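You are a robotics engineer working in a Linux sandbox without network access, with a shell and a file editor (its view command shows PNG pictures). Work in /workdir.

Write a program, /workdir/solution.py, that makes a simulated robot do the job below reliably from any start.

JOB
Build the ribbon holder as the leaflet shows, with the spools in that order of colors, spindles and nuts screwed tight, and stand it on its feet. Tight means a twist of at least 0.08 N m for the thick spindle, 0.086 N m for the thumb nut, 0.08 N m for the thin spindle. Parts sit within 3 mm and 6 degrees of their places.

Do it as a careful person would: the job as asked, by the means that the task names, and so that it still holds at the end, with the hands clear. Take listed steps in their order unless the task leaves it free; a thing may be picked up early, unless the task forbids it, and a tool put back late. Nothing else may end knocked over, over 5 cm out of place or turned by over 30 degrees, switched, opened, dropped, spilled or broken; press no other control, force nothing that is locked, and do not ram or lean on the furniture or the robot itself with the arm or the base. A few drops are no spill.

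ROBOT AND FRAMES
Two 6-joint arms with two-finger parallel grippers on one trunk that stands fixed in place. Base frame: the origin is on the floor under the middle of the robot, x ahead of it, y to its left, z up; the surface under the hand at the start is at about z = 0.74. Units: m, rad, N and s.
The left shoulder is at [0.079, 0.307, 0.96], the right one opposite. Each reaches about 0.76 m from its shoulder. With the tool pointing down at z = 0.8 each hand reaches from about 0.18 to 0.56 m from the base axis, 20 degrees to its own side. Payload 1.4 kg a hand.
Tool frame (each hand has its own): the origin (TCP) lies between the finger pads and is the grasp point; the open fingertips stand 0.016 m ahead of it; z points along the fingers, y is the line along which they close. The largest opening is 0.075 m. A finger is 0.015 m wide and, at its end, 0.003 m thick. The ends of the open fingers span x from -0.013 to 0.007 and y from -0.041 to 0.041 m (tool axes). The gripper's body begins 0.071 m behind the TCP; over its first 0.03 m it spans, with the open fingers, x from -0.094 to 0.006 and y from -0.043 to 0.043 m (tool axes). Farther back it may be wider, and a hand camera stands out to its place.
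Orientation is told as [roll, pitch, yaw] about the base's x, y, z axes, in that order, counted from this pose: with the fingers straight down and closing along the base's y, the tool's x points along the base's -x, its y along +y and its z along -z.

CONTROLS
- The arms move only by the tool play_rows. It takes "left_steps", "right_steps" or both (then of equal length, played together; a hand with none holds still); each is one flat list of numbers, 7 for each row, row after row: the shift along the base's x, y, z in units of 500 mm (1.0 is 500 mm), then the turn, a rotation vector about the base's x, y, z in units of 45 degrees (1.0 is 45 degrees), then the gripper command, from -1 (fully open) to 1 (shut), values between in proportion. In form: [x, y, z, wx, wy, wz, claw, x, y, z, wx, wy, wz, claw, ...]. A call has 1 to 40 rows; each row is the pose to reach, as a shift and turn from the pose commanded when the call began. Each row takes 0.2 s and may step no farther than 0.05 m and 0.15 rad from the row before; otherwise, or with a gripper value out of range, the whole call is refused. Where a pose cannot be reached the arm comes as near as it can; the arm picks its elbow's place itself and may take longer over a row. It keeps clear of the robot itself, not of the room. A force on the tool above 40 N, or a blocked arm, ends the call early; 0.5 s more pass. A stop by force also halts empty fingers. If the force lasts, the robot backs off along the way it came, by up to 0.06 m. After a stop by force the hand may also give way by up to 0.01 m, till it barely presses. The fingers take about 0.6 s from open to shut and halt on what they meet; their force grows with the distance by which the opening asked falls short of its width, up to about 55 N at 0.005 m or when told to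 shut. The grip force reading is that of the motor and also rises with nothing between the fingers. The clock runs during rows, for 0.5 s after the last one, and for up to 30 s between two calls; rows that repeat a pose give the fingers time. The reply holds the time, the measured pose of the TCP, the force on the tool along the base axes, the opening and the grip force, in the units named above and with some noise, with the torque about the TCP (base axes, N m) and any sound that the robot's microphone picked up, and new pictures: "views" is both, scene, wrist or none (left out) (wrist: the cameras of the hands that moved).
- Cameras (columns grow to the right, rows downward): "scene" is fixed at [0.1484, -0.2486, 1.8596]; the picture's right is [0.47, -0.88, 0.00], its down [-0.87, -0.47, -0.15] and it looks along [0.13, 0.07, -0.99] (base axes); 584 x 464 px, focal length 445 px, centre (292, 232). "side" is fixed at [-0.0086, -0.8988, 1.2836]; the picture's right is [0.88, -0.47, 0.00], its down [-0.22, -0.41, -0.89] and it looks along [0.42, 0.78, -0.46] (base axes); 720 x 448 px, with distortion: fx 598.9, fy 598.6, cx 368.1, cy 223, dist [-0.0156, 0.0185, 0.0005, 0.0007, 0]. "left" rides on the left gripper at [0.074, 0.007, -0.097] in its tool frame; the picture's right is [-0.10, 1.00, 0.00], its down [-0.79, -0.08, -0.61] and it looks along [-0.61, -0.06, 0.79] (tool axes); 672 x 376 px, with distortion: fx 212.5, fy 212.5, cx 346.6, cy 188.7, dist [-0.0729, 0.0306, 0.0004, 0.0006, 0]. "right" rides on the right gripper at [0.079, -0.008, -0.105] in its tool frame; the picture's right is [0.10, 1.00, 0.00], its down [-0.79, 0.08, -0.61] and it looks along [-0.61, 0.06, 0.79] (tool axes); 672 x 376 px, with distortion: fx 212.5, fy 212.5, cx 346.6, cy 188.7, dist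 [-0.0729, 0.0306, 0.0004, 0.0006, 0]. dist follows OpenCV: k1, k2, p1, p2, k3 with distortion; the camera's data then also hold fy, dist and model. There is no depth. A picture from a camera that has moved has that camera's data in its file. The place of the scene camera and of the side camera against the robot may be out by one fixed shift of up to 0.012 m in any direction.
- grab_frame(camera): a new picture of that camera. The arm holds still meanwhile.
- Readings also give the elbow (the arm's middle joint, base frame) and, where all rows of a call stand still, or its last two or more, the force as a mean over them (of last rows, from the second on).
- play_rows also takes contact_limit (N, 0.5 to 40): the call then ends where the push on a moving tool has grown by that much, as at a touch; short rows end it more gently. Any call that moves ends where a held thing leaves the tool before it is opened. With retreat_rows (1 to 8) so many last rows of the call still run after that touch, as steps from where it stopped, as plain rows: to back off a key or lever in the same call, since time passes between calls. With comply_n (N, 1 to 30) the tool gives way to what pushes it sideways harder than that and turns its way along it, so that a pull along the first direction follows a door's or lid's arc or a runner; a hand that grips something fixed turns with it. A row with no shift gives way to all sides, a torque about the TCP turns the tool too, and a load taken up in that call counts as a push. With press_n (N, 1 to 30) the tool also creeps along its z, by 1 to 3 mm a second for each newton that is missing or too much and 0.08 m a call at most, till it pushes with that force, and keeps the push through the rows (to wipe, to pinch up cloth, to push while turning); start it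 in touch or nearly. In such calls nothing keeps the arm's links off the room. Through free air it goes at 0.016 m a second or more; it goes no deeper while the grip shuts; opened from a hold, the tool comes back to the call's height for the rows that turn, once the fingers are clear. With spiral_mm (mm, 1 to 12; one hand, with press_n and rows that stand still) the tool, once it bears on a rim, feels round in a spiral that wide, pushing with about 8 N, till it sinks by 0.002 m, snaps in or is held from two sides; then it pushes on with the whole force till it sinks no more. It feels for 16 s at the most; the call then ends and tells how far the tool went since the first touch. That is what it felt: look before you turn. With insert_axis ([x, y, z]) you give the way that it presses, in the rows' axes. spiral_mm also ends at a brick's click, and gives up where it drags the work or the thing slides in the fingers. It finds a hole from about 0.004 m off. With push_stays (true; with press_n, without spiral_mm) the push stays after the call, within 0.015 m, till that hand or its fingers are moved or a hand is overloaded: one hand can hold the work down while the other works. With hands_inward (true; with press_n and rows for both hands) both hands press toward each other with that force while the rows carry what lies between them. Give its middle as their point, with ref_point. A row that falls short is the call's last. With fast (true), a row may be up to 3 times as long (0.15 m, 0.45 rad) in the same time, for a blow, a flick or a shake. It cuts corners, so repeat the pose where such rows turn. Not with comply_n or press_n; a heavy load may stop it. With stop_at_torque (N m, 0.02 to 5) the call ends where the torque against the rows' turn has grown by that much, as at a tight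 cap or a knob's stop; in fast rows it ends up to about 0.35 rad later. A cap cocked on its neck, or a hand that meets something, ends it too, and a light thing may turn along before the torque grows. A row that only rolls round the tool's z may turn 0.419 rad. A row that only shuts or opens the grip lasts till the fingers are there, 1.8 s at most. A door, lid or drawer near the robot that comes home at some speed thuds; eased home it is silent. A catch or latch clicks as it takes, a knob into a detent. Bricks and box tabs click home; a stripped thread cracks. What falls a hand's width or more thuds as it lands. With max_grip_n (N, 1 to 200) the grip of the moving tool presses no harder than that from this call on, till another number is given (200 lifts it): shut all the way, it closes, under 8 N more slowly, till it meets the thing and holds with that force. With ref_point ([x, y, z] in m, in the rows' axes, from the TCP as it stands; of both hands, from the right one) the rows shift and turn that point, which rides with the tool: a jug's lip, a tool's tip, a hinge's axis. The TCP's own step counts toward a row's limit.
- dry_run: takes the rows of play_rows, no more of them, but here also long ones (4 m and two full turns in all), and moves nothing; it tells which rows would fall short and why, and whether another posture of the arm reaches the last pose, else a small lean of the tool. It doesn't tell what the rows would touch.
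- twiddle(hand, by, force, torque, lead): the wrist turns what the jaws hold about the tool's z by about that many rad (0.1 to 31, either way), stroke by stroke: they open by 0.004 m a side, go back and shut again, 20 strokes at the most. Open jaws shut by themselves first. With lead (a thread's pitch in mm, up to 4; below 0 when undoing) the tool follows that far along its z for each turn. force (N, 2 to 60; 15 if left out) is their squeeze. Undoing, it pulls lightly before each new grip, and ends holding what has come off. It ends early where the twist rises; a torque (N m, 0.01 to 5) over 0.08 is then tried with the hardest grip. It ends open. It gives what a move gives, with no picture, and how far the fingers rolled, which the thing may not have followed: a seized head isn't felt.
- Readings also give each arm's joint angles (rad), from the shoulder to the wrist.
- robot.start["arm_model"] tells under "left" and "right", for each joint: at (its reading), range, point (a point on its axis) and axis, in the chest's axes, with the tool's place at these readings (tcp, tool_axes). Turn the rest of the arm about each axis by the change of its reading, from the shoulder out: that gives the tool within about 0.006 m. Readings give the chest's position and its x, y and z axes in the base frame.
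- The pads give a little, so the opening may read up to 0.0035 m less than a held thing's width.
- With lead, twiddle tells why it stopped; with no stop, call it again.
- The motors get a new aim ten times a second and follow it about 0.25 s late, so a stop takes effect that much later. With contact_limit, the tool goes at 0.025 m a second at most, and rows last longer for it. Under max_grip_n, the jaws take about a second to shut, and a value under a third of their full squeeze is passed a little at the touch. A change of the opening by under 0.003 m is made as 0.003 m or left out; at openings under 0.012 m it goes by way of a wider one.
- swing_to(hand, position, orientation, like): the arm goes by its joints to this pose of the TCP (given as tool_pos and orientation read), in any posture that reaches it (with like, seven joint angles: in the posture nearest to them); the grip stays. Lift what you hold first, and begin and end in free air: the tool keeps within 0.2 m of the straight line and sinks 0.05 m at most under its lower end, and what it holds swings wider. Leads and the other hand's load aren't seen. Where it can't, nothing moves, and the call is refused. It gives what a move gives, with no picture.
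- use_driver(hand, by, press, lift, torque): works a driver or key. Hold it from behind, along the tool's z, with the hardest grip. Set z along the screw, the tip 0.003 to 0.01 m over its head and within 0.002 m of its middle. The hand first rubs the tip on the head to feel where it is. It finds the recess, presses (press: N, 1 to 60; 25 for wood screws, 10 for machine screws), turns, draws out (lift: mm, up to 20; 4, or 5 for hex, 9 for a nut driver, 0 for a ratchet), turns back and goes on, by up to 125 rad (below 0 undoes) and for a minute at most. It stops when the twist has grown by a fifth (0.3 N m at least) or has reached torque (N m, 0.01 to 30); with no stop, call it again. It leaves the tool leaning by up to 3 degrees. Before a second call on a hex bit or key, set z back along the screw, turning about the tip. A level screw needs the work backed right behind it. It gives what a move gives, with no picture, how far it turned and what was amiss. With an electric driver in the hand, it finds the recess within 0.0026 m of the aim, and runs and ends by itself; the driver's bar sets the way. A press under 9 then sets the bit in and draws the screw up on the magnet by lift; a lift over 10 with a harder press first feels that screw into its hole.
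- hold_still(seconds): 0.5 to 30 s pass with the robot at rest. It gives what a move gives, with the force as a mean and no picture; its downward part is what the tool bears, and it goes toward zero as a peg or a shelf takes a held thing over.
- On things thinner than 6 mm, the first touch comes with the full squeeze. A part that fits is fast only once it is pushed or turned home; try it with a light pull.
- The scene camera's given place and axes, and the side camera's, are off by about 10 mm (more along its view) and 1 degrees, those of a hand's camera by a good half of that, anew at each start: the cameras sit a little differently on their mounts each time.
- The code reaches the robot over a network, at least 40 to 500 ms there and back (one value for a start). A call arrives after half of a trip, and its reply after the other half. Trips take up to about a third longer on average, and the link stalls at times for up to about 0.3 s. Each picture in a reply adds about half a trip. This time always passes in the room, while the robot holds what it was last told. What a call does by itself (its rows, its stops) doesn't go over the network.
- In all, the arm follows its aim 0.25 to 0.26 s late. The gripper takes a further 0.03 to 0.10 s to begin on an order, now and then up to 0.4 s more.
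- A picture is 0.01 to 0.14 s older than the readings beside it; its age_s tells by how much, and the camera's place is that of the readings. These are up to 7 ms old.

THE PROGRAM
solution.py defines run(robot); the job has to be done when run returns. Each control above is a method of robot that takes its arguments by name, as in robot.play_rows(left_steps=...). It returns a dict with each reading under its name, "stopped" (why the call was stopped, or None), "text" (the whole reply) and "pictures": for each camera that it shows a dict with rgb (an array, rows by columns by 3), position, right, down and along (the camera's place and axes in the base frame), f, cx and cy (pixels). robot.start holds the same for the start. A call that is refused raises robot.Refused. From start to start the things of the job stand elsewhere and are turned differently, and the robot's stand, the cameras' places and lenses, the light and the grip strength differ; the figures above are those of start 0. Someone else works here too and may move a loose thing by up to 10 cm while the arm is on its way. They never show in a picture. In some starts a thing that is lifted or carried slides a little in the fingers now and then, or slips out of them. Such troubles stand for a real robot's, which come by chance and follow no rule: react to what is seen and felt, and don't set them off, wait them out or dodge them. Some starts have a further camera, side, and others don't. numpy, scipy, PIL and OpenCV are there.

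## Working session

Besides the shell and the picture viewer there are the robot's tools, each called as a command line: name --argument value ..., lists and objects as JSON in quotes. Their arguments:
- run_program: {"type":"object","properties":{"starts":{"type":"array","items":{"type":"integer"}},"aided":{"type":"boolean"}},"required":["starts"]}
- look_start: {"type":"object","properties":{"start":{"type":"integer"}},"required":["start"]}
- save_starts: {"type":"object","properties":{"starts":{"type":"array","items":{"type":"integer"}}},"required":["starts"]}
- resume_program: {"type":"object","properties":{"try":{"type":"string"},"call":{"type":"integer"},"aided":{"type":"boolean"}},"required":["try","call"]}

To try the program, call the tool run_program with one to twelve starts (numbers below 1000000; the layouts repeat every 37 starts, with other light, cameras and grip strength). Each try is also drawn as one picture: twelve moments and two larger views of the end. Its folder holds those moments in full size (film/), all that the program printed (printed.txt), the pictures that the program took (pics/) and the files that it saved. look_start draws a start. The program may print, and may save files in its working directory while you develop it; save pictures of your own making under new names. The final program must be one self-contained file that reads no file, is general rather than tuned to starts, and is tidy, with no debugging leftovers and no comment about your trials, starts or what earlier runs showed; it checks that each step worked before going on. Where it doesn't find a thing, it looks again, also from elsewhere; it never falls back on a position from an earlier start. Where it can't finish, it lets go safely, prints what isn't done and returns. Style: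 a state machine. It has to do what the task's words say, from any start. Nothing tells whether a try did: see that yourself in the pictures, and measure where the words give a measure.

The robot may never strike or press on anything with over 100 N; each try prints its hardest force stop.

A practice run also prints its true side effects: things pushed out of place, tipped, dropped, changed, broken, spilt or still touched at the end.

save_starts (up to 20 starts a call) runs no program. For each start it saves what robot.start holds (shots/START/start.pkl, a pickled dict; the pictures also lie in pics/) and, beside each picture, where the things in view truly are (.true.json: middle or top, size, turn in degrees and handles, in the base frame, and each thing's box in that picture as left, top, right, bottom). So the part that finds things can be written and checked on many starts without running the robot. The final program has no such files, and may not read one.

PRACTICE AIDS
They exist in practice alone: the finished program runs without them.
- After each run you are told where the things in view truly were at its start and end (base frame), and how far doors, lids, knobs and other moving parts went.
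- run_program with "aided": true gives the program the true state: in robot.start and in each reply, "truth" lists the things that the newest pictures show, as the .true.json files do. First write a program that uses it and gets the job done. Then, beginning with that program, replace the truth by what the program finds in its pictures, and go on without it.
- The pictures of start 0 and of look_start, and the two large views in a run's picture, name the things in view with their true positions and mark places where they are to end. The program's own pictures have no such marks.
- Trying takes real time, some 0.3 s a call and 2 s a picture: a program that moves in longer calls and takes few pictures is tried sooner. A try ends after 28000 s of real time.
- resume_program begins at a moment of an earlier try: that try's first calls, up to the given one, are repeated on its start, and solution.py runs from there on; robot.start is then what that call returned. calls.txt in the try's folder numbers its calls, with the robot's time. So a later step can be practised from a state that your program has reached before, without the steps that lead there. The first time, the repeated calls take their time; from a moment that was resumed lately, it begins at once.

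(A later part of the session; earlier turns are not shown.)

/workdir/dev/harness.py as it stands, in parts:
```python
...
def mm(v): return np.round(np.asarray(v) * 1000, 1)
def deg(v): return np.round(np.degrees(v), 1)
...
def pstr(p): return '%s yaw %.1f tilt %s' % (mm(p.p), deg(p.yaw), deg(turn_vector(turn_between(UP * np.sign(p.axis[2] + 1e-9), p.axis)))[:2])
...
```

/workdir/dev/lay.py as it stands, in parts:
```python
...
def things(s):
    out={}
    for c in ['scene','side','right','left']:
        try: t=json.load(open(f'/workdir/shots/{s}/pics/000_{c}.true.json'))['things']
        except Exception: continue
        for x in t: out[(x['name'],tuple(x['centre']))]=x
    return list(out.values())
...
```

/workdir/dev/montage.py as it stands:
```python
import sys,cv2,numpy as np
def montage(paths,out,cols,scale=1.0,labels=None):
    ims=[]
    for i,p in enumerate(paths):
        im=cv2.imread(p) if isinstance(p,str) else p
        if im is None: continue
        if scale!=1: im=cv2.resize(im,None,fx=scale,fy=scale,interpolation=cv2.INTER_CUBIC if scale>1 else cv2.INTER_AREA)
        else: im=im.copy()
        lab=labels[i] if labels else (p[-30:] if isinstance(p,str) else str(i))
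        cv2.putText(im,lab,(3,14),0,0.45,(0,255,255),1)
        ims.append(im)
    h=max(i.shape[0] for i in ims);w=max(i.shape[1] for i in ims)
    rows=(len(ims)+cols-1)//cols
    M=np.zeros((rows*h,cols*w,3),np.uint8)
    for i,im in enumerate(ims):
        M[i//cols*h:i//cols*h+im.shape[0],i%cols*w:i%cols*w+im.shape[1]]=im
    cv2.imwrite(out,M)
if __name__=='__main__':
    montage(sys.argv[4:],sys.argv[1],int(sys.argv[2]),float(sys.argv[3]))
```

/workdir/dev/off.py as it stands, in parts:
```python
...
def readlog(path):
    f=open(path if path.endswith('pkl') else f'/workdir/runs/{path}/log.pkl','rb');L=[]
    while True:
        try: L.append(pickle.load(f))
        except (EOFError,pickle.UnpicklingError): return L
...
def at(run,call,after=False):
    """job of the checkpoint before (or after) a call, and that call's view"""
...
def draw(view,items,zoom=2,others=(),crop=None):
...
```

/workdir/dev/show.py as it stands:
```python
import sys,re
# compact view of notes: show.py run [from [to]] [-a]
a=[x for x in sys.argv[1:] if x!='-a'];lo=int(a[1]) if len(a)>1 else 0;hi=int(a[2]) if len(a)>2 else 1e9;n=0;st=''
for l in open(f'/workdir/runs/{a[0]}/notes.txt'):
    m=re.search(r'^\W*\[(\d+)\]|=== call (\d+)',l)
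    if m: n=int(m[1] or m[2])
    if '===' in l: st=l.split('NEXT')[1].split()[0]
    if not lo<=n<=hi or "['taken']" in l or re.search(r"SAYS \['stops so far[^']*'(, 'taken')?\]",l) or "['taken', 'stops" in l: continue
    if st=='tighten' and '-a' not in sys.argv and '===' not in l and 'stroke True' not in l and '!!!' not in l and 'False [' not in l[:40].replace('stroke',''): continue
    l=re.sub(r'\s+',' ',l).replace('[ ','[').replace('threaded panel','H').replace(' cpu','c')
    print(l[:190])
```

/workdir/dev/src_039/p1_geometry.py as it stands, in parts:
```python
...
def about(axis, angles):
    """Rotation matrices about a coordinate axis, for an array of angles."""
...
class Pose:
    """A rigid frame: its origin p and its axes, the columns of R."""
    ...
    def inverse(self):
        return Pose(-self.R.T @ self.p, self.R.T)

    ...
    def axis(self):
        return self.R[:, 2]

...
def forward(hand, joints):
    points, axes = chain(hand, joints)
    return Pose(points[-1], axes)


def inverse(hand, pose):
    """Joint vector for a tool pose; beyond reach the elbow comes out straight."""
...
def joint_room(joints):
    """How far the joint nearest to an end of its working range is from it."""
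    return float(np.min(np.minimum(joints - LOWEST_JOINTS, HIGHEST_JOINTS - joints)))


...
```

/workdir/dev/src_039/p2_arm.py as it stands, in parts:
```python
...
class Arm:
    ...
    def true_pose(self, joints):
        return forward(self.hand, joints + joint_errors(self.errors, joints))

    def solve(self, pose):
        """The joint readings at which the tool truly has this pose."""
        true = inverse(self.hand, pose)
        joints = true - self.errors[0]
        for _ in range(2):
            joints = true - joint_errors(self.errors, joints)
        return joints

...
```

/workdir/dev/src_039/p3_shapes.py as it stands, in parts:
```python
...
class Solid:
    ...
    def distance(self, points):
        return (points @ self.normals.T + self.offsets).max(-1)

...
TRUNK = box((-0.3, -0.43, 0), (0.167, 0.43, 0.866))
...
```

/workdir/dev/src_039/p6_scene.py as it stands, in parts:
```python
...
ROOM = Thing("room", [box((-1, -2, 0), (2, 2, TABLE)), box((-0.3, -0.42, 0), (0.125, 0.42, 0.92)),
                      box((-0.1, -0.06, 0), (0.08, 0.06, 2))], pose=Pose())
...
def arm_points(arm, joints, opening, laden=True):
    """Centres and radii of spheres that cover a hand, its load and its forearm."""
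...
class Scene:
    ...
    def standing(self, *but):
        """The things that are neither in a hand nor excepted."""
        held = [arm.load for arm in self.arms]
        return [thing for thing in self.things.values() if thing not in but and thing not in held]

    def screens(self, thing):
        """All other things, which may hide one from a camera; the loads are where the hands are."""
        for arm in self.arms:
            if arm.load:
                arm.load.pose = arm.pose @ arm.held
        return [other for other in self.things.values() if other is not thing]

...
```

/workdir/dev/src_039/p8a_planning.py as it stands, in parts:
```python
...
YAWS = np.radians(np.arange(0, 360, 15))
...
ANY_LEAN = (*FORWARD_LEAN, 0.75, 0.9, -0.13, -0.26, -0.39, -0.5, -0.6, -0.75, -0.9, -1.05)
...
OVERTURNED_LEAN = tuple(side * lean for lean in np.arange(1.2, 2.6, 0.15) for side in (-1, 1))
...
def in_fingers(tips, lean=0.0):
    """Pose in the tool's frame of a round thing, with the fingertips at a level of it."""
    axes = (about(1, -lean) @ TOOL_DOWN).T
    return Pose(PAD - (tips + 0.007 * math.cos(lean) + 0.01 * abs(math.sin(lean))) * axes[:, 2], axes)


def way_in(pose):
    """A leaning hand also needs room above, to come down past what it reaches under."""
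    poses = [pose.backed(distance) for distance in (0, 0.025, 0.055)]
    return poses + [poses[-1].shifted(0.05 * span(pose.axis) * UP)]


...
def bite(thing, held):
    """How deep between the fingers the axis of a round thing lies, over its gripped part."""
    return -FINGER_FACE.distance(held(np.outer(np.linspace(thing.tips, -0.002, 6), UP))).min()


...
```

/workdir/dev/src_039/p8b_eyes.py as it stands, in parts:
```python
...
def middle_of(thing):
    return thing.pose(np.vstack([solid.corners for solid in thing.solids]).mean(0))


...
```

View /tmp/a.png

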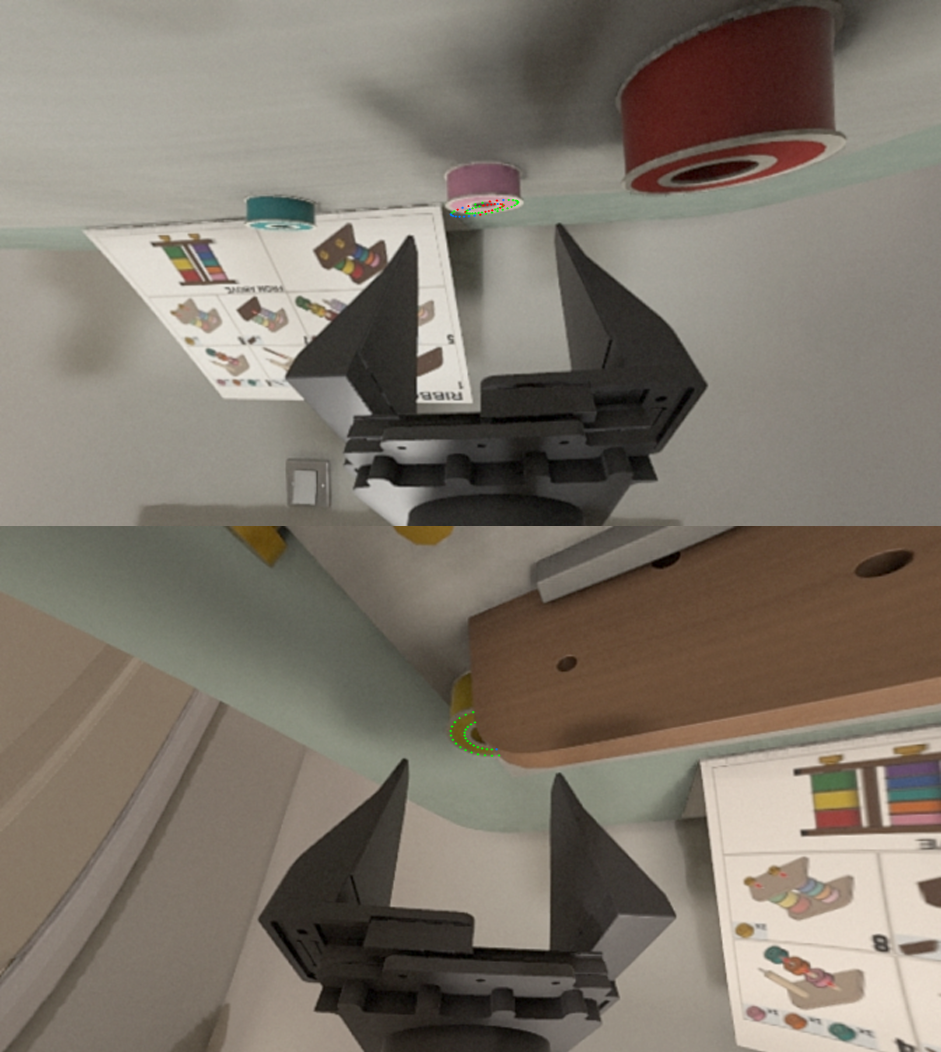

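```bash
cd /workdir; sed -n 95,205p src/p1_geometry.py; cat src/p2_arm.py
```

```text
    def __matmul__(self, other):
        return Pose(self(other.p), self.R @ other.R)

    def inverse(self):
        return Pose(-self.R.T @ self.p, self.R.T)

    def shifted(self, shift):
        return Pose(self.p + shift, self.R)

    def turned(self, rotation, centre=None):
        centre = self.p if centre is None else centre
        return Pose(centre + rotation @ (self.p - centre), rotation @ self.R)

    def backed(self, distance):
        return self.shifted(-distance * self.axis)

    def toward(self, other, part):
        rotation = turn(part * turn_vector(other.R @ self.R.T))
        return Pose(self.p + part * (other.p - self.p), rotation @ self.R)

    @property
    def axis(self):
        return self.R[:, 2]

    @property
    def yaw(self):
        return bearing(self.R[:, 0])


# ---------------------------------------------------------------------------
# Kinematics. Joints: base, shoulder, elbow, wrist pitch, wrist yaw, roll.
# ---------------------------------------------------------------------------

ROOT = {"left": np.array([0.06, 0.3, 0.96]), "right": np.array([0.06, -0.3, 0.96])}
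SHOULDER_OUT, UPPER_ARM, WRIST_LINK = 0.02, 0.264, 0.074
FOREARM, FOREARM_BEND = math.hypot(0.245, 0.06), math.atan2(0.06, 0.245)
HUB_TO_TCP = np.array([0.044, 0.0, 0.1663])
LOWEST_JOINTS = np.array([-2.2, -1.0, 0.55, -1.48, -1.48, -2.0])
HIGHEST_JOINTS = np.array([2.2, 2.0, 2.7, 1.48, 1.48, 2.0])


def chain(hand, joints):
    """Shoulder, elbow, wrist, hub and TCP, and the tool's axes, for joint vectors."""
    base, shoulder, elbow, wrist, yaw, roll = np.moveaxis(np.asarray(joints, float), -1, 0)
    plane = about(2, base)
    pitch = shoulder + elbow + wrist
    points = [ROOT[hand] + SHOULDER_OUT * plane[..., 0]]
    for length, slope in ((UPPER_ARM, shoulder),
                          (FOREARM, shoulder + elbow - FOREARM_BEND), (WRIST_LINK, pitch)):
        points.append(points[-1] + length * (plane @ about(1, slope))[..., 2])
    axes = plane @ about(1, pitch - math.pi) @ about(0, -yaw) @ TOOL_DOWN @ about(2, roll)
    points.append(points[-1] + axes @ HUB_TO_TCP)
    return points, axes


def forward(hand, joints):
    points, axes = chain(hand, joints)
    return Pose(points[-1], axes)


def inverse(hand, pose):
    """Joint vector for a tool pose; beyond reach the elbow comes out straight."""
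    x, y, z = pose.p - pose.R @ HUB_TO_TCP - ROOT[hand]
    base = math.atan2(y, x)
    axes = about(2, -base) @ pose.R
    yaw = -math.asin(min(1.0, max(-1.0, axes[1, 2])))
    pitch = math.atan2(-axes[0, 2], -axes[2, 2]) + math.pi
    rest = (about(1, pitch - math.pi) @ about(0, -yaw) @ TOOL_DOWN).T @ axes
    out = math.hypot(x, y) - SHOULDER_OUT - WRIST_LINK * math.sin(pitch)
    up = z - WRIST_LINK * math.cos(pitch)
    cosine = (out * out + up * up - UPPER_ARM ** 2 - FOREARM ** 2) / (2 * UPPER_ARM * FOREARM)
    bend = math.acos(min(1.0, max(-1.0, cosine)))
    shoulder = math.atan2(out, up) - math.atan2(
        FOREARM * math.sin(bend), UPPER_ARM + FOREARM * math.cos(bend))
    elbow = bend + FOREARM_BEND
    return np.array([base, shoulder, elbow, pitch - shoulder - elbow, yaw,
                     math.atan2(rest[1, 0], rest[0, 0])])


def joint_room(joints):
    """How far the joint nearest to an end of its working range is from it."""
    return float(np.min(np.minimum(joints - LOWEST_JOINTS, HIGHEST_JOINTS - joints)))


def gravity_load(joints):
    """Rough torque of the arm's own weight on each joint."""
    points, axes = chain("right", joints)
    plane = about(2, joints[..., 0])
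    yaw_axis = (plane @ about(1, joints[..., 1:4].sum(-1)))[..., 0]
    masses = [(mass, (near + far) / 2)
              for mass, near, far in zip((1.2, 1.0, 0.65), points, points[1:])]
    masses.append((0.9, points[3] + 0.035 * axes[..., 2]))
    load = np.zeros(joints.shape)
    for joint, axis in enumerate((plane[..., 1],) * 3 + (yaw_axis,), 1):
        for mass, centre in masses[joint - 1:]:
            lever = centre - points[joint - 1]
            load[..., joint] += 9.81 * mass * (
                lever[..., 0] * axis[..., 1] - lever[..., 1] * axis[..., 0])
    return load


def joint_errors(errors, joints):
    """True minus read joint angles: an offset, sag under load, and play."""
    offset, sag, play = errors
    load = gravity_load(joints + offset)
    return offset + sag * load + play * np.tanh(load / 0.1)


def read_pose(reply, hand):
    axes = Rotation.from_euler("xyz", reply[hand + "_orientation"]).as_matrix() @ TOOL_DOWN
    return Pose(reply[hand + "_tool_pos"], axes)

# ---------------------------------------------------------------------------
# Arms
# ---------------------------------------------------------------------------

WIDEST = 0.075
# Per joint: the size of a shake that frees it, and how far it trails a steady motion.
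FRICTION = np.array([0.007, 0.028, -0.018, 0.016, 0.012, 0.012])
LAG = np.array([0.005, 0.023, 0.014, 0.011, 0.01, 0.01])
# How far a joint may be sent beyond its working range.
OVERREACH = np.array([0.05, 0.05, 0.25, 0.02, 0.02, 0.05])
RESTING = np.array([0.0, 0.0, 1.5, 1.3, 0.0, 0.0])


class Link:
    """The robot, with its newest readings."""

    def __init__(self, robot):
        self.robot = robot
        self.reply = robot.start

    def call(self, name, **arguments):
        try:
            reply = getattr(self.robot, name)(**arguments)
        except self.robot.Refused as refusal:
            raise Trouble(f"{name} was refused: {refusal}") from refusal
        if "left_tool_pos" in reply:
            self.reply = reply
        return reply


class Arm:
    """One arm: its calibration, and moves to true poses.

    Rows count from the pose last commanded, which the readings don't give;
    `aim` is the running estimate of it. Friction holds the joints short of
    the aim, so exact moves end in a fading shake that frees them. `berth` is
    the extra gap kept to the robot's trunk, near which it refuses poses.
    """

    def __init__(self, link, hand):
        self.link, self.hand = link, hand
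        self.aim = read_pose(link.reply, hand)
        self.aim_known = False
        self.claw = -1.0
        self.berth = 0.0
        self.errors = np.zeros((3, 6))
        picture = link.reply["pictures"][hand]
        axes = np.column_stack([picture["right"], picture["down"], picture["along"]])
        camera = Pose(picture["position"], Rotation.from_matrix(axes).as_matrix())
        self.given_mount = self.mount = self.aim.inverse() @ camera
        self.load = self.held = self.origin = None

    def reading(self, name):
        return np.array(self.link.reply[f"{self.hand}_{name}"])

    @property
    def opening(self):
        return float(self.reading("gripper_width"))

    @property
    def joints(self):
        return inverse(self.hand, read_pose(self.link.reply, self.hand))

    @property
    def aimed_joints(self):
        return inverse(self.hand, self.aim)

    @property
    def pose(self):
        return self.true_pose(self.joints)

    def true_pose(self, joints):
        return forward(self.hand, joints + joint_errors(self.errors, joints))

    def solve(self, pose):
        """The joint readings at which the tool truly has this pose."""
        true = inverse(self.hand, pose)
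        joints = true - self.errors[0]
        for _ in range(2):
            joints = true - joint_errors(self.errors, joints)
        return joints

    def steps(self, poses):
        """The rows, as the robot takes them, that lead through some readings of the pose."""
        steps, turned = [], np.zeros(3)
        for pose in poses:
            shortest = turn_vector(pose.R @ self.aim.R.T)
            turned = min(shortest, shortest - 2 * math.pi * unit(shortest),
                         key=lambda vector: np.linalg.norm(vector - turned))
            steps += [*(pose.p - self.aim.p) / 0.5, *turned / (math.pi / 4), self.claw]
        return {self.hand + "_steps": [float(step) for step in steps]}

    def play(self, rows, **options):
        """Plays joint vectors, with more put between where need be; returns why it stopped, if it did."""
        rows = list(np.clip(rows, LOWEST_JOINTS - OVERREACH, HIGHEST_JOINTS + OVERREACH))
        if not options.get("fast"):
            rows = self.rows_through(rows, 0.0485)
        for first in range(0, len(rows), 40):
            poses = [forward(self.hand, joints) for joints in rows[first:first + 40]]
            reply = self.link.call("play_rows", **self.steps(poses), **options)
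            self.aim = poses[-1]
            if reply["stopped"]:
                self.lose_aim()
                return reply["stopped"]
            if "out of reach" in reply["text"]:
                self.lose_aim()
                if "at its end" not in reply["text"]:
                    self.berth = min(self.berth + 0.002, 0.008)
                raise Trouble(f"a pose was out of the {self.hand} arm's reach")
        return None

    def is_allowed(self, joints):
        """Asks the robot whether it would take a posture that is near its own body."""
        halfway = forward(self.hand, (0.5 * joints[0], 0.5, 1.5, 1.14, 0, joints[5] / 2))
        steps = self.steps([halfway, forward(self.hand, joints)])
        return "last pose" not in self.link.call("dry_run", **steps)["text"]

    def lose_aim(self):
        self.aim, self.aim_known = read_pose(self.link.reply, self.hand), False

    def playable(self, rows, step=0.048):
        """Whether each row is near enough to the one before it."""
        points, axes = chain(self.hand, rows)
        moved = np.linalg.norm(np.diff(points[-1], axis=0), axis=1)
        traces = np.einsum("nij,nij->n", axes[1:], axes[:-1])
        return moved.max() < step and traces.min() > 1 + 2 * math.cos(0.145)

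    def clears_trunk(self, rows):
        (*_, tcps), axes = chain(self.hand, rows)
        near = tcps[:, 0] < 0.32
        points = hand_skin(self.opening) @ axes[near].transpose(0, 2, 1) + tcps[near, None]
        return TRUNK.distance(points).min(initial=1) > 0.003

    def rows_to(self, start, goal, step=0.04):
        """Joint vectors from start to goal, spaced within the limits of a row."""
        for count in itertools.count(1):
            rows = np.linspace(start, goal, count + 1)
            if self.playable(rows, step):
                return list(rows[1:])

    def rows_through(self, stations, step):
        return [row for start, goal in zip([self.aimed_joints, *stations], stations)
                for row in self.rows_to(start, goal, step)]

    def follow(self, stations, step=0.04):
        """Goes through free air by way of these joint vectors."""
        rows = self.rows_through(stations, step)
        for first in range(0, len(rows), 22):
            stopped = self.play(rows[first:first + 22])
            if stopped:
                raise Trouble(f"the {self.hand} arm was stopped: {stopped}")

    def shake(self, path, fading=10, free=True, **options):
        """Follows joint vectors with a shake that fades out at the last of them.

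        Where the hand ends `free` of contact, its readings correct the aim.
        """
        middles = np.array([self.aimed_joints, *path, *[path[-1]] * (fading + 1)])
        sizes = np.array([0, 1.3, *[2.5] * (len(path) - 1), *np.linspace(2.5, 0.8, fading), 0])
        signs = (-1.0) ** np.arange(len(sizes))
        for most in np.arange(2.5, 0, -0.15):
            rows = middles + np.outer(np.minimum(sizes, most) * signs, FRICTION)
            if self.playable(rows) and self.clears_trunk(rows[1:]):
                break
        stopped = self.play(rows[1:], **options)
        if stopped:
            raise Trouble(f"the {self.hand} arm was stopped: {stopped}")
        if free:
            reached = read_pose(self.link.reply, self.hand)
            trust = np.clip(np.linalg.norm(reached.p - self.aim.p) / 0.005, 0.35, 1.0)
            self.aim = self.aim.toward(reached, trust if self.aim_known else 1.0)
            self.aim_known = True

    def line(self, goal, step):
        """Joint vectors along the straight way from the pose aimed at to another."""
        start = self.true_pose(self.aimed_joints)
        length = max(np.linalg.norm(goal.p - start.p),
                     0.15 * np.linalg.norm(turn_vector(goal.R @ start.R.T)))
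        count = max(1, math.ceil(length / step))
        return [self.solve(start.toward(goal, part / count)) for part in range(1, count + 1)]

    def slide(self, goal, step=0.005, **options):
        """Goes straight to a pose, shaking on the way so as to keep to the line."""
        self.shake(self.line(goal, step), **options)

    def relax(self):
        """Stops pressing on anything."""
        self.slide(self.pose, 0.008, fading=3, free=False)

    def settle(self, goal, within=0.0015):
        """Comes to rest at a pose close by, in free air."""
        for _ in range(3):
            self.slide(goal, 0.01)
            if span(self.pose.p - goal.p) < within:
                return

    def sweep(self, poses, **options):
        """Moves steadily through poses, with each joint led by what it would trail.

        A stop on torque takes its axis from a call's first row, so the way to
        the first pose is then a call of its own.
        """
        rows = np.array([self.solve(pose) for pose in poses])
        led = rows + LAG * np.tanh(np.gradient(rows, axis=0) / 0.002)
        start = self.rows_to(self.aimed_joints, led[0])
        if "stop_at_torque" in options:
            return self.play(start) or self.play([*led[1:], rows[-1]], **options)
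        return self.play([*start, *led[1:], rows[-1]], **options)

    def look(self):
        """The picture of the last call, if it took one, or else a new one."""
        pictures = self.link.reply.get("pictures") or {}
        if self.hand not in pictures:
            pictures = self.link.call("grab_frame", camera=self.hand)["pictures"]
        return View(self, pictures[self.hand])

    def set_opening(self, opening, **options):
        self.claw = float(np.clip(1 - 2 * opening / WIDEST, -1, 1))
        self.play([self.aimed_joints], **options)

    def grip(self, thing, force):
        """Shuts the fingers on a thing and checks that it is between them."""
        self.set_opening(0.0, max_grip_n=force)
        for _ in range(2):
            if self.opening > thing.width + 0.002:
                self.play([self.aimed_joints] * 3)
        if not self.holds(thing):
            raise Trouble(f"the fingers missed the {thing.name}")

    def holds(self, thing):
        return self.claw > 0.99 and thing.width - 0.0045 < self.opening < thing.width + 0.003

    def take_up(self, thing, held):
        self.load, self.held, self.origin, self.aim_known = thing, held, self.pose @ held, False

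    def let_go(self, room):
        """Opens the fingers by some room on each side of the load."""
        thing, self.load = self.load, None
        thing.pose, self.aim_known = self.pose @ self.held, False
        self.set_opening(thing.width + 2 * room)
```

```bash
cd /workdir/dev; python3 show.py 039_start119 248 300 -a | cut -c1-150 | grep -v "grip r" | tail -22
```

```text
 [265] stroke False t 759.7 [430.7 -56.5 862.4] yaw 104.7 tilt [-0.2 0.3] roll 107.1 aim-p [-4.7 3.3 -30.4] open 20.6 F [-0.7 -2.9 9.5] Mz 0.05 
 
 [266] locate r H True [434.1 -11.3 763.9] yaw -18.2 tilt [0. 0.4] 0.89/100 
 [271] stroke False t 776.9 [436. -53.3 862.8] yaw 104.7 tilt [-0.4 0. ] roll 107.3 aim-p [-6.7 4.6 -30.9] open 20.6 F [1. -1.3 10.9] Mz 0.06 
 
 [272] locate r H True [438.8 -7.9 764.5] yaw -20.9 tilt [0.1 0.3] 0.91/126 
 [277] stroke False t 794.1 [438.6 -50. 865. ] yaw 104.9 tilt [-0.5 -0. ] roll 107.3 aim-p [-6.6 5. -32.6] open 20.3 F [2. -1.2 13. ] Mz 0.06 
 
 [278] locate r H True [443.8 -5. 763.7] yaw -24.7 tilt [-0.1 0.1] 0.90/129 
 [283] stroke False t 809.6 [439.9 -47.7 863.9] yaw 105.5 tilt [-0.9 0.2] roll 107.0 aim-p [-5.7 6.2 -32.2] open 20.3 F [1.2 -1.5 13.2] Mz 0.07 
 
 [284] locate r H True [447.3 -0.3 764.1] yaw -27.3 tilt [-0.2 0. ] 0.76/131 0.88/131 
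 [289] stroke False t 827.5 [441. -40.4 863.5] yaw 105.9 tilt [-0.7 0.1] roll 107.3 aim-p [-5.4 4.3 -31.4] open 20.3 F [2.3 -0.8 12.6] Mz 0.05 
 
 [290] locate r H True [451.9 2.3 763.5] yaw -31.5 tilt [0. 0.2] 0.82/134 
 [295] stroke False t 844.6 [443.2 -40.8 862.6] yaw 106.2 tilt [-1. 0.4] roll 106.9 aim-p [-5.5 7.8 -31.2] open 20.3 F [1.2 -2.4 12. ] Mz 0.02 
 
 [296] locate r H True [462.5 4. 762.6] yaw -41.2 tilt [0.7 0.8] 0.12/139 0.89/147 
 [298] SAYS ['right hand out of reach, approached as far as the arm can: row 6 (row 6: joint 4 at its end (1 is at the shoulder); short by 0.002 m and
!!! [298] TROUBLE tighten ['thick'] a pose was out of the right arm's reach 
=== call 298 time 849.3c 115 NEXT recover ['thick'] 
=== call 300 time 853.3c 115 NEXT check_part ['thick'] 
```

```bash
cd /workdir/dev; grep -n "nut" ../runs/039_start115/notes.txt | grep -v "gauge\|=== \|grip r nut 1" | sed 's/  */ /g' | cut -c1-170 | head -50
```

```text
358: [700] locate r nut 1 True [298.6 104.7 765.5] yaw -0.0 tilt [-0. 0.] 0.88/59 
416: [782] height nut 1 2.1 0.96/52
419: [786] locate r nut 2 True [ 238.4 -159.6 755.7] yaw -180.0 tilt [ 1.2 -38.6] 0.31/64 0.42/65 0.48/69 
420:!!! [786] TROUBLE take_part ['nut 2'] the right hand can't get at the nut 2
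424: [790] locate r nut 2 True [ 238. -159.1 755. ] yaw 180.0 tilt [ -0. -38.6] 0.38/64 0.27/64 0.54/68 
425: [792] locate r nut 2 True [ 237.9 -158.9 755.2] yaw 150.8 tilt [ -4.5 -38.4] 0.58/60 0.58/60 0.40/60 
426: [795] locate r nut 2 True [ 237.8 -158. 755.9] yaw 179.9 tilt [ -2.3 -38.8] 0.36/72 0.33/76 0.45/69 
427:!!! [795] TROUBLE take_part ['nut 2'] the right hand can't get at the nut 2
431: [799] locate r nut 2 True [ 237.9 -159.5 755.1] yaw 180.0 tilt [ -0.5 -39.3] 0.58/60 0.53/60 0.44/59 
432: [802] locate r nut 2 True [ 237.6 -157.7 756.4] yaw 180.0 tilt [ -0.7 -38.7] 0.24/72 0.32/75 0.41/69 
433:!!! [802] TROUBLE take_part ['nut 2'] the right hand can't get at the nut 2
437: [806] locate r nut 2 True [ 238.2 -159.4 755.2] yaw 180.0 tilt [ -0.9 -39.8] 0.38/64 0.33/64 0.52/69 
438: [809] locate r nut 2 True [ 238.3 -158.3 756.4] yaw 180.0 tilt [ -0.9 -39.2] 0.24/74 0.31/75 0.38/69 
439:!!! [809] TROUBLE take_part ['nut 2'] the right hand can't get at the nut 2
443: [813] locate r nut 2 True [ 238. -159.2 755.2] yaw 180.0 tilt [ -1.1 -39.3] 0.57/60 0.57/60 0.48/60 
444: [815] locate r nut 2 True [ 237.3 -158.5 755.2] yaw 150.8 tilt [ -4.2 -38.8] 0.55/60 0.52/60 0.44/59 
445: [818] locate r nut 2 True [ 237.8 -158. 756. ] yaw 179.9 tilt [ -2.3 -38.8] 0.62/58 0.54/59 0.67/60 
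446:!!! [818] TROUBLE take_part ['nut 2'] the right hand can't get at the nut 2
450: [822] locate r nut 2 True [ 237.4 -159.3 754.9] yaw 180.0 tilt [ 0. -39.1] 0.31/64 0.28/64 0.54/68 
451: [825] locate r nut 2 True [ 237.8 -158.1 756.5] yaw 179.9 tilt [ -1.7 -39.1] 0.23/74 0.33/72 0.43/68 
452:!!! [825] TROUBLE take_part ['nut 2'] the right hand can't get at the nut 2
456: [829] locate r nut 2 True [ 237.8 -159.1 755.1] yaw 150.8 tilt [ -4.3 -39.1] 0.53/60 0.58/60 0.43/60 
457: [832] locate r nut 2 True [ 237.7 -158.3 756.8] yaw 150.7 tilt [ -6.1 -38.5] 0.35/72 0.34/76 0.43/69 
458:!!! [835] TROUBLE take_part ['nut 2'] the fingers missed the nut 2
462: [839] locate r nut 2 True [ 241.3 -168.2 755.9] yaw -149.9 tilt [ 16.2 -25.8] 0.36/74 0.33/76 0.54/68 
463:!!! [839] TROUBLE take_part ['nut 2'] the right hand can't get at the nut 2
467: [843] locate r nut 2 True [ 241. -169. 755.6] yaw -149.5 tilt [ 20.6 -25.2] 0.57/60 0.50/60 0.58/60 
468: [845] locate r nut 2 True [ 240.8 -168.6 755.6] yaw -149.4 tilt [ 21.2 -24.7] 0.38/65 0.52/64 0.52/69 
469: [847] locate r nut 2 True [ 240.8 -168.9 755.8] yaw -149.5 tilt [ 21.2 -25.7] 0.46/65 0.39/64 0.51/68 
470: [849] locate r nut 2 True [ 240.9 -168.9 756. ] yaw -149.7 tilt [ 19.6 -24.9] 0.73/59 0.38/60 0.55/60 
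471: [851] locate r nut 2 True [ 240.5 -168.5 755.8] yaw -149.5 tilt [ 20.3 -25.2] 0.73/59 0.47/60 0.60/60 
472:!!! [851] TROUBLE take_part ['nut 2'] the right hand can't get at the nut 2
476: [854] locate r nut 2 True [ 240.6 -168.4 756.3] yaw -178.4 tilt [ 17.3 -27.4] 0.40/65 0.38/64 0.43/68 
477: [856] locate r nut 2 True [ 241.2 -169.4 755.7] yaw -149.6 tilt [ 20.6 -26.1] 0.46/65 0.42/64 0.46/68 
478: [858] locate r nut 2 True [ 241. -168.4 755.5] yaw -149.6 tilt [ 19.5 -25.9] 0.43/65 0.44/64 0.48/69 
479: [860] locate r nut 2 True [ 241.3 -169.1 755.7] yaw -149.5 tilt [ 20.5 -25.6] 0.38/65 0.38/64 0.41/69 
480: [862] locate r nut 2 True [ 240.7 -168.7 755.7] yaw -149.4 tilt [ 20.4 -25. ] 0.40/65 0.31/64 0.46/69 
481:!!! [862] TROUBLE take_part ['nut 2'] the right hand can't get at the nut 2
485: [865] locate r nut 2 True [ 241.3 -169.1 755.7] yaw -177.7 tilt [ 17.8 -26.9] 0.37/65 0.45/65 0.43/68 
486: [867] locate r nut 2 True [ 241.4 -169.1 756. ] yaw -149.4 tilt [ 21.1 -24.5] 0.40/65 0.42/64 0.44/68 
487: [869] locate r nut 2 True [ 240.9 -168.8 756.1] yaw -149.6 tilt [ 20.6 -26. ] 0.41/64 0.30/64 0.39/69 
488: [871] locate r nut 2 True [ 241. -168.5 755.5] yaw -149.5 tilt [ 20.4 -25.7] 0.38/65 0.50/64 0.37/68 
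489: [873] locate r nut 2 True [ 241.3 -169.3 755.8] yaw -120.7 tilt [ 24. -21.4] 0.45/65 0.34/64 0.48/69 
490:!!! [873] TROUBLE take_part ['nut 2'] the right hand can't get at the nut 2
```

```bash
cd /workdir; grep -n "FINGER\|PALM\|TRUNK\|def make_nut\|def nut_head" src/p3_shapes.py; sed -n '/^def nut_head/,/^def make_panel/p' src/p3_shapes.py | head -60; sed -n '/^FINGER/,$p' src/p3_shapes.py | head -40
```

```text
163:def nut_head(top, centre=(0, 0)):
167:def make_nut(name, pose=None, overturned=False):
213:FINGER = np.array([(0.007, 0, 0.016), (0.007, 0.003, 0.016), (-0.013, 0, 0.016),
216:FINGERS = {side: Solid(FINGER * (1, side, 1)) for side in (-1, 1)}
217:FINGER_FACE = Solid([(x, y, z) for x, _, z in FINGER for y in (-1, 1)])
218:PALM = box((-0.094, -0.045, -0.101), (0.006, 0.045, -0.069))
219:TRUNK = box((-0.3, -0.43, 0), (0.167, 0.43, 0.866))
224:    fingers = [finger.skin(0.008) + (0, side * opening / 2, 0) for side, finger in FINGERS.items()]
225:    return np.vstack([*fingers, PALM.skin(0.014)])
def nut_head(top, centre=(0, 0)):
    return Cylinder(NUT_RADIUS - 0.0002, top - NUT_HEAD, top, centre, rims=(top, top - NUT_HEAD))


def make_nut(name, pose=None, overturned=False):
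    """The frame's origin is the middle of the upper face. The boss only shows when it is not underneath."""
    boss = Cylinder(0.008, -NUT_HEIGHT, -NUT_HEAD + 0.002, rims=(-NUT_HEIGHT,))
    nut = Thing(name, [nut_head(0), boss if overturned else Solid(boss.corners)],
                [circle(0.003, 0, count=12, brighter=1)], pose)
    nut.height, nut.width, nut.tips = NUT_HEIGHT, 2 * NUT_RADIUS, -NUT_HEAD
    return nut


def panel_outline():
    """The straight edge, the foot, is at x = -0.045."""
    half = [(-0.045, -0.088)] + [
        (0.02 + 0.025 * math.sin(a), -0.0535 - 0.025 * math.cos(a))
        for a in np.linspace(0.15, math.pi / 2, 6)]
    return half + [(x, -y) for x, y in reversed(half)]


def make_panel(name, pose=None):
FINGER = np.array([(0.007, 0, 0.016), (0.007, 0.003, 0.016), (-0.013, 0, 0.016),
                   (-0.013, 0.003, 0.016), (0.006, 0, -0.071), (0.006, 0.018, -0.06),
                   (-0.09, 0, -0.06), (-0.09, 0.018, -0.06), (-0.09, 0, -0.071)])
FINGERS = {side: Solid(FINGER * (1, side, 1)) for side in (-1, 1)}
FINGER_FACE = Solid([(x, y, z) for x, _, z in FINGER for y in (-1, 1)])
PALM = box((-0.094, -0.045, -0.101), (0.006, 0.045, -0.069))
TRUNK = box((-0.3, -0.43, 0), (0.167, 0.43, 0.866))


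def hand_skin(opening):
    """Points spread over the fingers and the palm, in the tool's frame."""
    fingers = [finger.skin(0.008) + (0, side * opening / 2, 0) for side, finger in FINGERS.items()]
    return np.vstack([*fingers, PALM.skin(0.014)])
```

```bash
cd /workdir/dev; cat > t.py <<'E'
from off import *
run='039_start115'
job,v=at(run,786,True);t=job.things['nut 2'];sc=job.scene
print(pstr(t.pose),'on board',mm(sc.board.pose.inverse()(middle_of(t))))
ims=[draw(v,[(t,t.pose)],4,sc.screens(t),400)]
def why(arm,j,op):
    pts,rad=arm_points(arm,j,op,False);o={}
    as_read = forward(arm.hand, j) @ arm.true_pose(j).inverse()
    berth = arm.berth + np.interp(pts[:, 2], (0.775, 0.825), (0.002, 0.015))
    o['trunk']=min((TRUNK.distance(e)-rad-berth).min() for e in (pts,as_read(pts)))
    for th in [ROOM,sc.board]+sc.standing():
        o[th.name]=min((s.distance(th.pose.inverse()(pts))-rad).min() for s in th.all_solids)
    k=min(o,key=o.get);return o[k],k
for arm in job.arms:
    R=[]
    for lean,rise,aside in itertools.product(ANY_LEAN+OVERTURNED_LEAN,(0,0.003,-0.004),(0,0.004,-0.004,0.008,-0.008)):
        held=in_fingers(t.tips+rise,lean)@Pose((aside,0,0));b=bite(t,held)
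        if b<0.003: continue
        for yaw in YAWS:
            pose=t.pose@Pose(R=about(2,yaw))@held.inverse()
            if pose.axis[2]>-0.3: continue
            st=np.array([arm.solve(s) for s in way_in(pose)])
            if joint_room(st)<-0.03: continue
            g=min((why(arm,j,0.045)+(i,) for i,j in enumerate(st)))
            R.append((round(g[0]*1000,1),g[1:],round(joint_room(st),2),round(lean,2),rise,aside,int(deg(yaw)),round(b*1000,1),np.round(pose.axis,2).tolist()))
    R.sort(reverse=True);print(arm.hand,len(R))
    for r in R[:8]: print('  ',r)
job,v=at(run,832,True);t=job.things['nut 2'];ims.append(draw(v,[(t,t.pose)],4,sc.screens(t),400))
L=off_L=readlog(run)
for c in (833,834,835,836): print(c,L[c][2].get('right_gripper_width'),L[c][2].get('left_gripper_width'),L[c][2].get('right_tool_pos'),L[c][2].get('right_orientation'),L[c][2].get('right_wrist_force'))
cv2.imwrite('/tmp/a.png',np.hstack(ims))
E
python3 t.py
```

```text
[ 238.4 -159.6  755.7] yaw -180.0 tilt [  1.2 -38.6] on board [-199.5 -184.    -1.7]
left 1704
   (np.float64(-18.9), ('trunk', 0), 0.04, 0.9, -0.004, 0.004, 0, np.float64(4.1), [-0.22, 0.01, -0.97])
   (np.float64(-19.4), ('room', 0), 0.13, np.float64(-1.2), -0.004, -0.004, 240, np.float64(3.5), [-0.13, -0.8, -0.59])
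   (np.float64(-20.7), ('room', 0), 0.12, np.float64(-1.2), -0.004, 0, 240, np.float64(7.2), [-0.13, -0.8, -0.59])
   (np.float64(-20.8), ('trunk', 0), 0.12, np.float64(-1.2), 0, 0, 240, np.float64(5.8), [-0.13, -0.8, -0.59])
   (np.float64(-21.7), ('threaded panel', 2), 0.05, np.float64(1.2), 0, -0.004, 15, np.float64(5.3), [-0.47, -0.23, -0.85])
   (np.float64(-21.7), ('threaded panel', 0), 0.04, np.float64(1.2), -0.004, 0, 15, np.float64(7.2), [-0.47, -0.23, -0.85])
   (np.float64(-22.0), ('trunk', 0), 0.04, 0.9, -0.004, 0, 0, np.float64(7.2), [-0.22, 0.01, -0.97])
   (np.float64(-22.0), ('room', 0), 0.12, np.float64(-1.2), -0.004, 0.004, 240, np.float64(10.7), [-0.13, -0.8, -0.59])
right 1034
   (np.float64(-2.5), ('board', 0), 0.31, np.float64(-1.2), 0.003, 0, 165, np.float64(4.7), [-0.48, 0.25, -0.84])
   (np.float64(-2.9), ('board', 0), 0.47, -1.05, -0.004, -0.004, 165, np.float64(3.7), [-0.35, 0.23, -0.91])
   (np.float64(-4.2), ('trunk', 0), 0.49, -1.05, -0.004, 0, 165, np.float64(7.2), [-0.35, 0.23, -0.91])
   (np.float64(-4.8), ('board', 0), 0.31, np.float64(-1.2), 0, 0, 165, np.float64(5.8), [-0.48, 0.25, -0.84])
   (np.float64(-5.0), ('board', 0), 0.32, np.float64(-1.2), 0.003, 0.004, 165, np.float64(7.8), [-0.48, 0.25, -0.84])
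   (np.float64(-5.2), ('board', 0), 0.34, np.float64(-1.2), 0.003, 0.008, 165, np.float64(9.5), [-0.48, 0.25, -0.84])
   (np.float64(-5.5), ('threaded panel', 0), 0.17, np.float64(-1.35), 0, 0.008, 165, np.float64(14.0), [-0.6, 0.26, -0.76])
   (np.float64(-5.6), ('board', 0), 0.43, np.float64(-1.2), 0, 0, 135, np.float64(5.8), [-0.3, 0.67, -0.68])
833 0.0458 0.0736 [0.2313, -0.1644, 0.7788] [0.159, 0.59, -0.349] [-1.2, 0.2, 4.4]
834 0.0458 0.0736 [0.2313, -0.1639, 0.7792] [0.159, 0.592, -0.349] [-0.8, -0.3, 5.9]
835 0.0 0.0736 [0.2303, -0.1565, 0.7832] [0.196, 0.621, -0.342] [-2.4, 0.4, 3.8]
836 0.0 0.0736 [0.2517, -0.1664, 0.8139] [0.236, 0.626, -0.325] [0.9, 0.6, -0.9]
```

View /tmp/a.png

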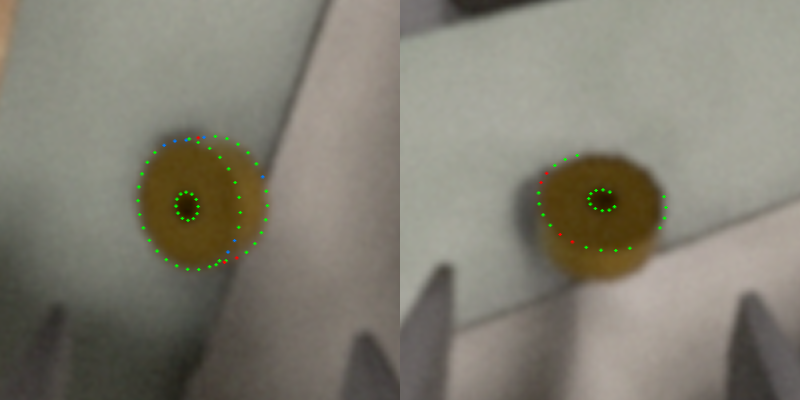

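```bash
cd /workdir; sed -n '/^def ring_colour/,$p' src/p4_vision.py | head -90; sed -n '/^def make_spool/,/^def /p' src/p3_shapes.py; grep -n "^SPOOLS\|^BROAD\|^NARROW\|^NUT_\|^NUTS" -A1 src/p3_shapes.py | head -20
```

```text
def ring_colour(view, spool, pose):
    """Name of the ribbon colour on a spool's face, if it is one."""
    bore, inner, outer, _, _ = spool.size
    rings = [pose(circle(radius, 0)[:, :3]) for radius in ((inner + outer) / 2, (bore + inner) / 2)]
    seen = view.shows(rings[0]) & view.shows(rings[1])
    if seen.sum() < 8:
        return None
    colour, white = (np.median(sample(view.smooth(), view.project(ring[seen])), 0) for ring in rings)
    distance = np.linalg.norm(pose.p - view.camera.p)
    misses = {}
    for name, (share, _) in SPOOLS.items():
        # From afar, blur mixes the ribbon's colour and the dark bore into the white.
        for mixed in np.linspace(0, min(0.85, 1.8 * distance), 7):
            ratio = np.log(np.array(share) / (1 - mixed + mixed * np.array(share)))
            miss = np.log((colour + 1) / (white + 1)) - ratio
            misses[name, mixed] = np.linalg.norm(miss - 0.6 * miss.mean()) / np.linalg.norm(ratio)
    name, mixed = min(misses, key=misses.get)
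    return name if misses[name, mixed] < 0.33 else None


def fit_spool(view, spool, start, others=()):
    """A spool's pose from the rings on its face in one picture, with the share met."""
    scale = view.focal[0] / np.linalg.norm(start.p - view.camera.p)
    reaches = [max(1.2, scale * reach) for reach in (0.003, 0.002, 0.0015, 0.001)]
    pose, met, count = fit(spool, [view], start, (0.03,) * 3 + (0.3, 0.3, 0), others,
                           start.R, reaches)
    return pose, met * min(1.0, count / 36)


def spot_spools(view):
    """The spools that a picture shows lying about: colour -> pose of the upper face."""
    cell = 0.0015
    points, colours = view.flatten(BOARD + 0.025, 0.42, cell)
    whiteness = np.log(colours.min(2) + 15)
    radii = cell * np.hypot(*np.meshgrid(np.arange(-22, 23), np.arange(-22, 23)))
    match = 0
    for size, scale in itertools.product((NARROW, BROAD), (0.88, 1.0, 1.13)):
        bore, inner, outer, rim = scale * np.array(size[:4])
        white = ((radii > bore) & (radii < inner)) | ((radii > outer) & (radii < rim))
        face = cv2.GaussianBlur(white.astype(np.float32), (0, 0), 0.9)
        mask = ((radii > bore + 0.8 * cell) & (radii < rim - cell / 2)).astype(np.float32)
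        face = (face - face[mask > 0].mean()) * mask
        mean, square = (cv2.filter2D(x, -1, mask / mask.sum()) for x in (whiteness, whiteness ** 2))
        spread = np.sqrt(np.maximum(square - mean ** 2, 0) + 0.04 ** 2)
        match = np.maximum(match, cv2.filter2D(whiteness, -1, face) / spread
                           / np.linalg.norm(face) / math.sqrt(mask.sum()))
    peaks = (match > 0.3) & (match == cv2.dilate(match, np.ones((21, 21), np.uint8)))
    places = points[peaks][np.argsort(-match[peaks])]
    found = {}
    for place in places[view.shows(places)][:30]:
        best, level = (0.7, None, None), {}
        for tilt, size in itertools.product(LEANS, (NARROW, BROAD)):
            if any(tilt) and (best[1] or level[size] < 0.25):
                continue
            spool = make_spool("spool", size)
            sight = place - view.camera.p
            start = Pose(view.camera.p + sight * (BOARD + size[4] - view.camera.p[2]) / sight[2],
                         turn(tilt))
            pose, met = fit_spool(view, spool, start)
            level.setdefault(size, met)
            name = ring_colour(view, spool, pose) if met > best[0] else None
            if name and SPOOLS[name][1] is size and abs(pose.p[2] - start.p[2]) < 0.05:
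                best = met, name, pose
        if best[1] and best[1] not in found:
            found[best[1]] = best[2]
    return found


MAP_CELL = 0.003
MAP = np.stack(np.meshgrid(np.arange(0.12, 0.85, MAP_CELL), np.arange(-0.78, 0.7, MAP_CELL),
                           indexing="ij"), -1)


def warmth_map(views, heights, others=()):
    """The warmth of colour that the pictures agree on over the table, at some heights."""
    layers = []
    for view in views:
        warmth = view.warmth(others)
        for height in heights:
            points = np.dstack([MAP, np.full(MAP.shape[:2], height)])
            near = np.linalg.norm(points - view.camera.p, axis=2) < 0.6
            layers.append(np.where(near, sample(warmth, view.project(points)), np.nan))
    layers = np.sort(layers, axis=0)
    counts = np.isfinite(layers).sum(0)
    return np.nan_to_num(np.take_along_axis(layers, (0.4 * counts).astype(int)[None], 0)[0])


def footprints(warmth, solids, height, yaws, rim=0.012):
    """Where a map is warm within a cut through some solids and not around it.

def make_spool(name, size, pose=None):
    """The frame's origin is the middle of the upper face."""
    _, inner, outer, rim, height = size
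    spool = Thing(name, [Solid(Cylinder(rim, -height, 0).corners)],
                  [circle(inner, 0, brighter=-1), circle(outer, 0, brighter=1)], pose)
    spool.size, spool.height = size, height
    spool.width, spool.tips = 2 * rim, max(-0.018, 0.006 - height)
    return spool


def nut_head(top, centre=(0, 0)):
138:NUT_RADIUS, NUT_HEIGHT, NUT_HEAD = 0.014, 0.016, 0.0105
139-# Radii of the bore, the inner and outer edge of the coloured ring and the rim; height.
140:BROAD, NARROW = (0.012, 0.0164, 0.0248, 0.028, 0.033), (0.008, 0.0124, 0.0218, 0.025, 0.02)
141-# Each ribbon's colour as a share of the spool's white, and its spool's size.
142:SPOOLS = {
143-    "pink": ((1.01, 0.73, 0.89), NARROW), "orange": ((0.94, 0.56, 0.29), NARROW),
--
148:NUTS = ("nut 1", "nut 2")
149-HOLDER = "threaded panel"
```

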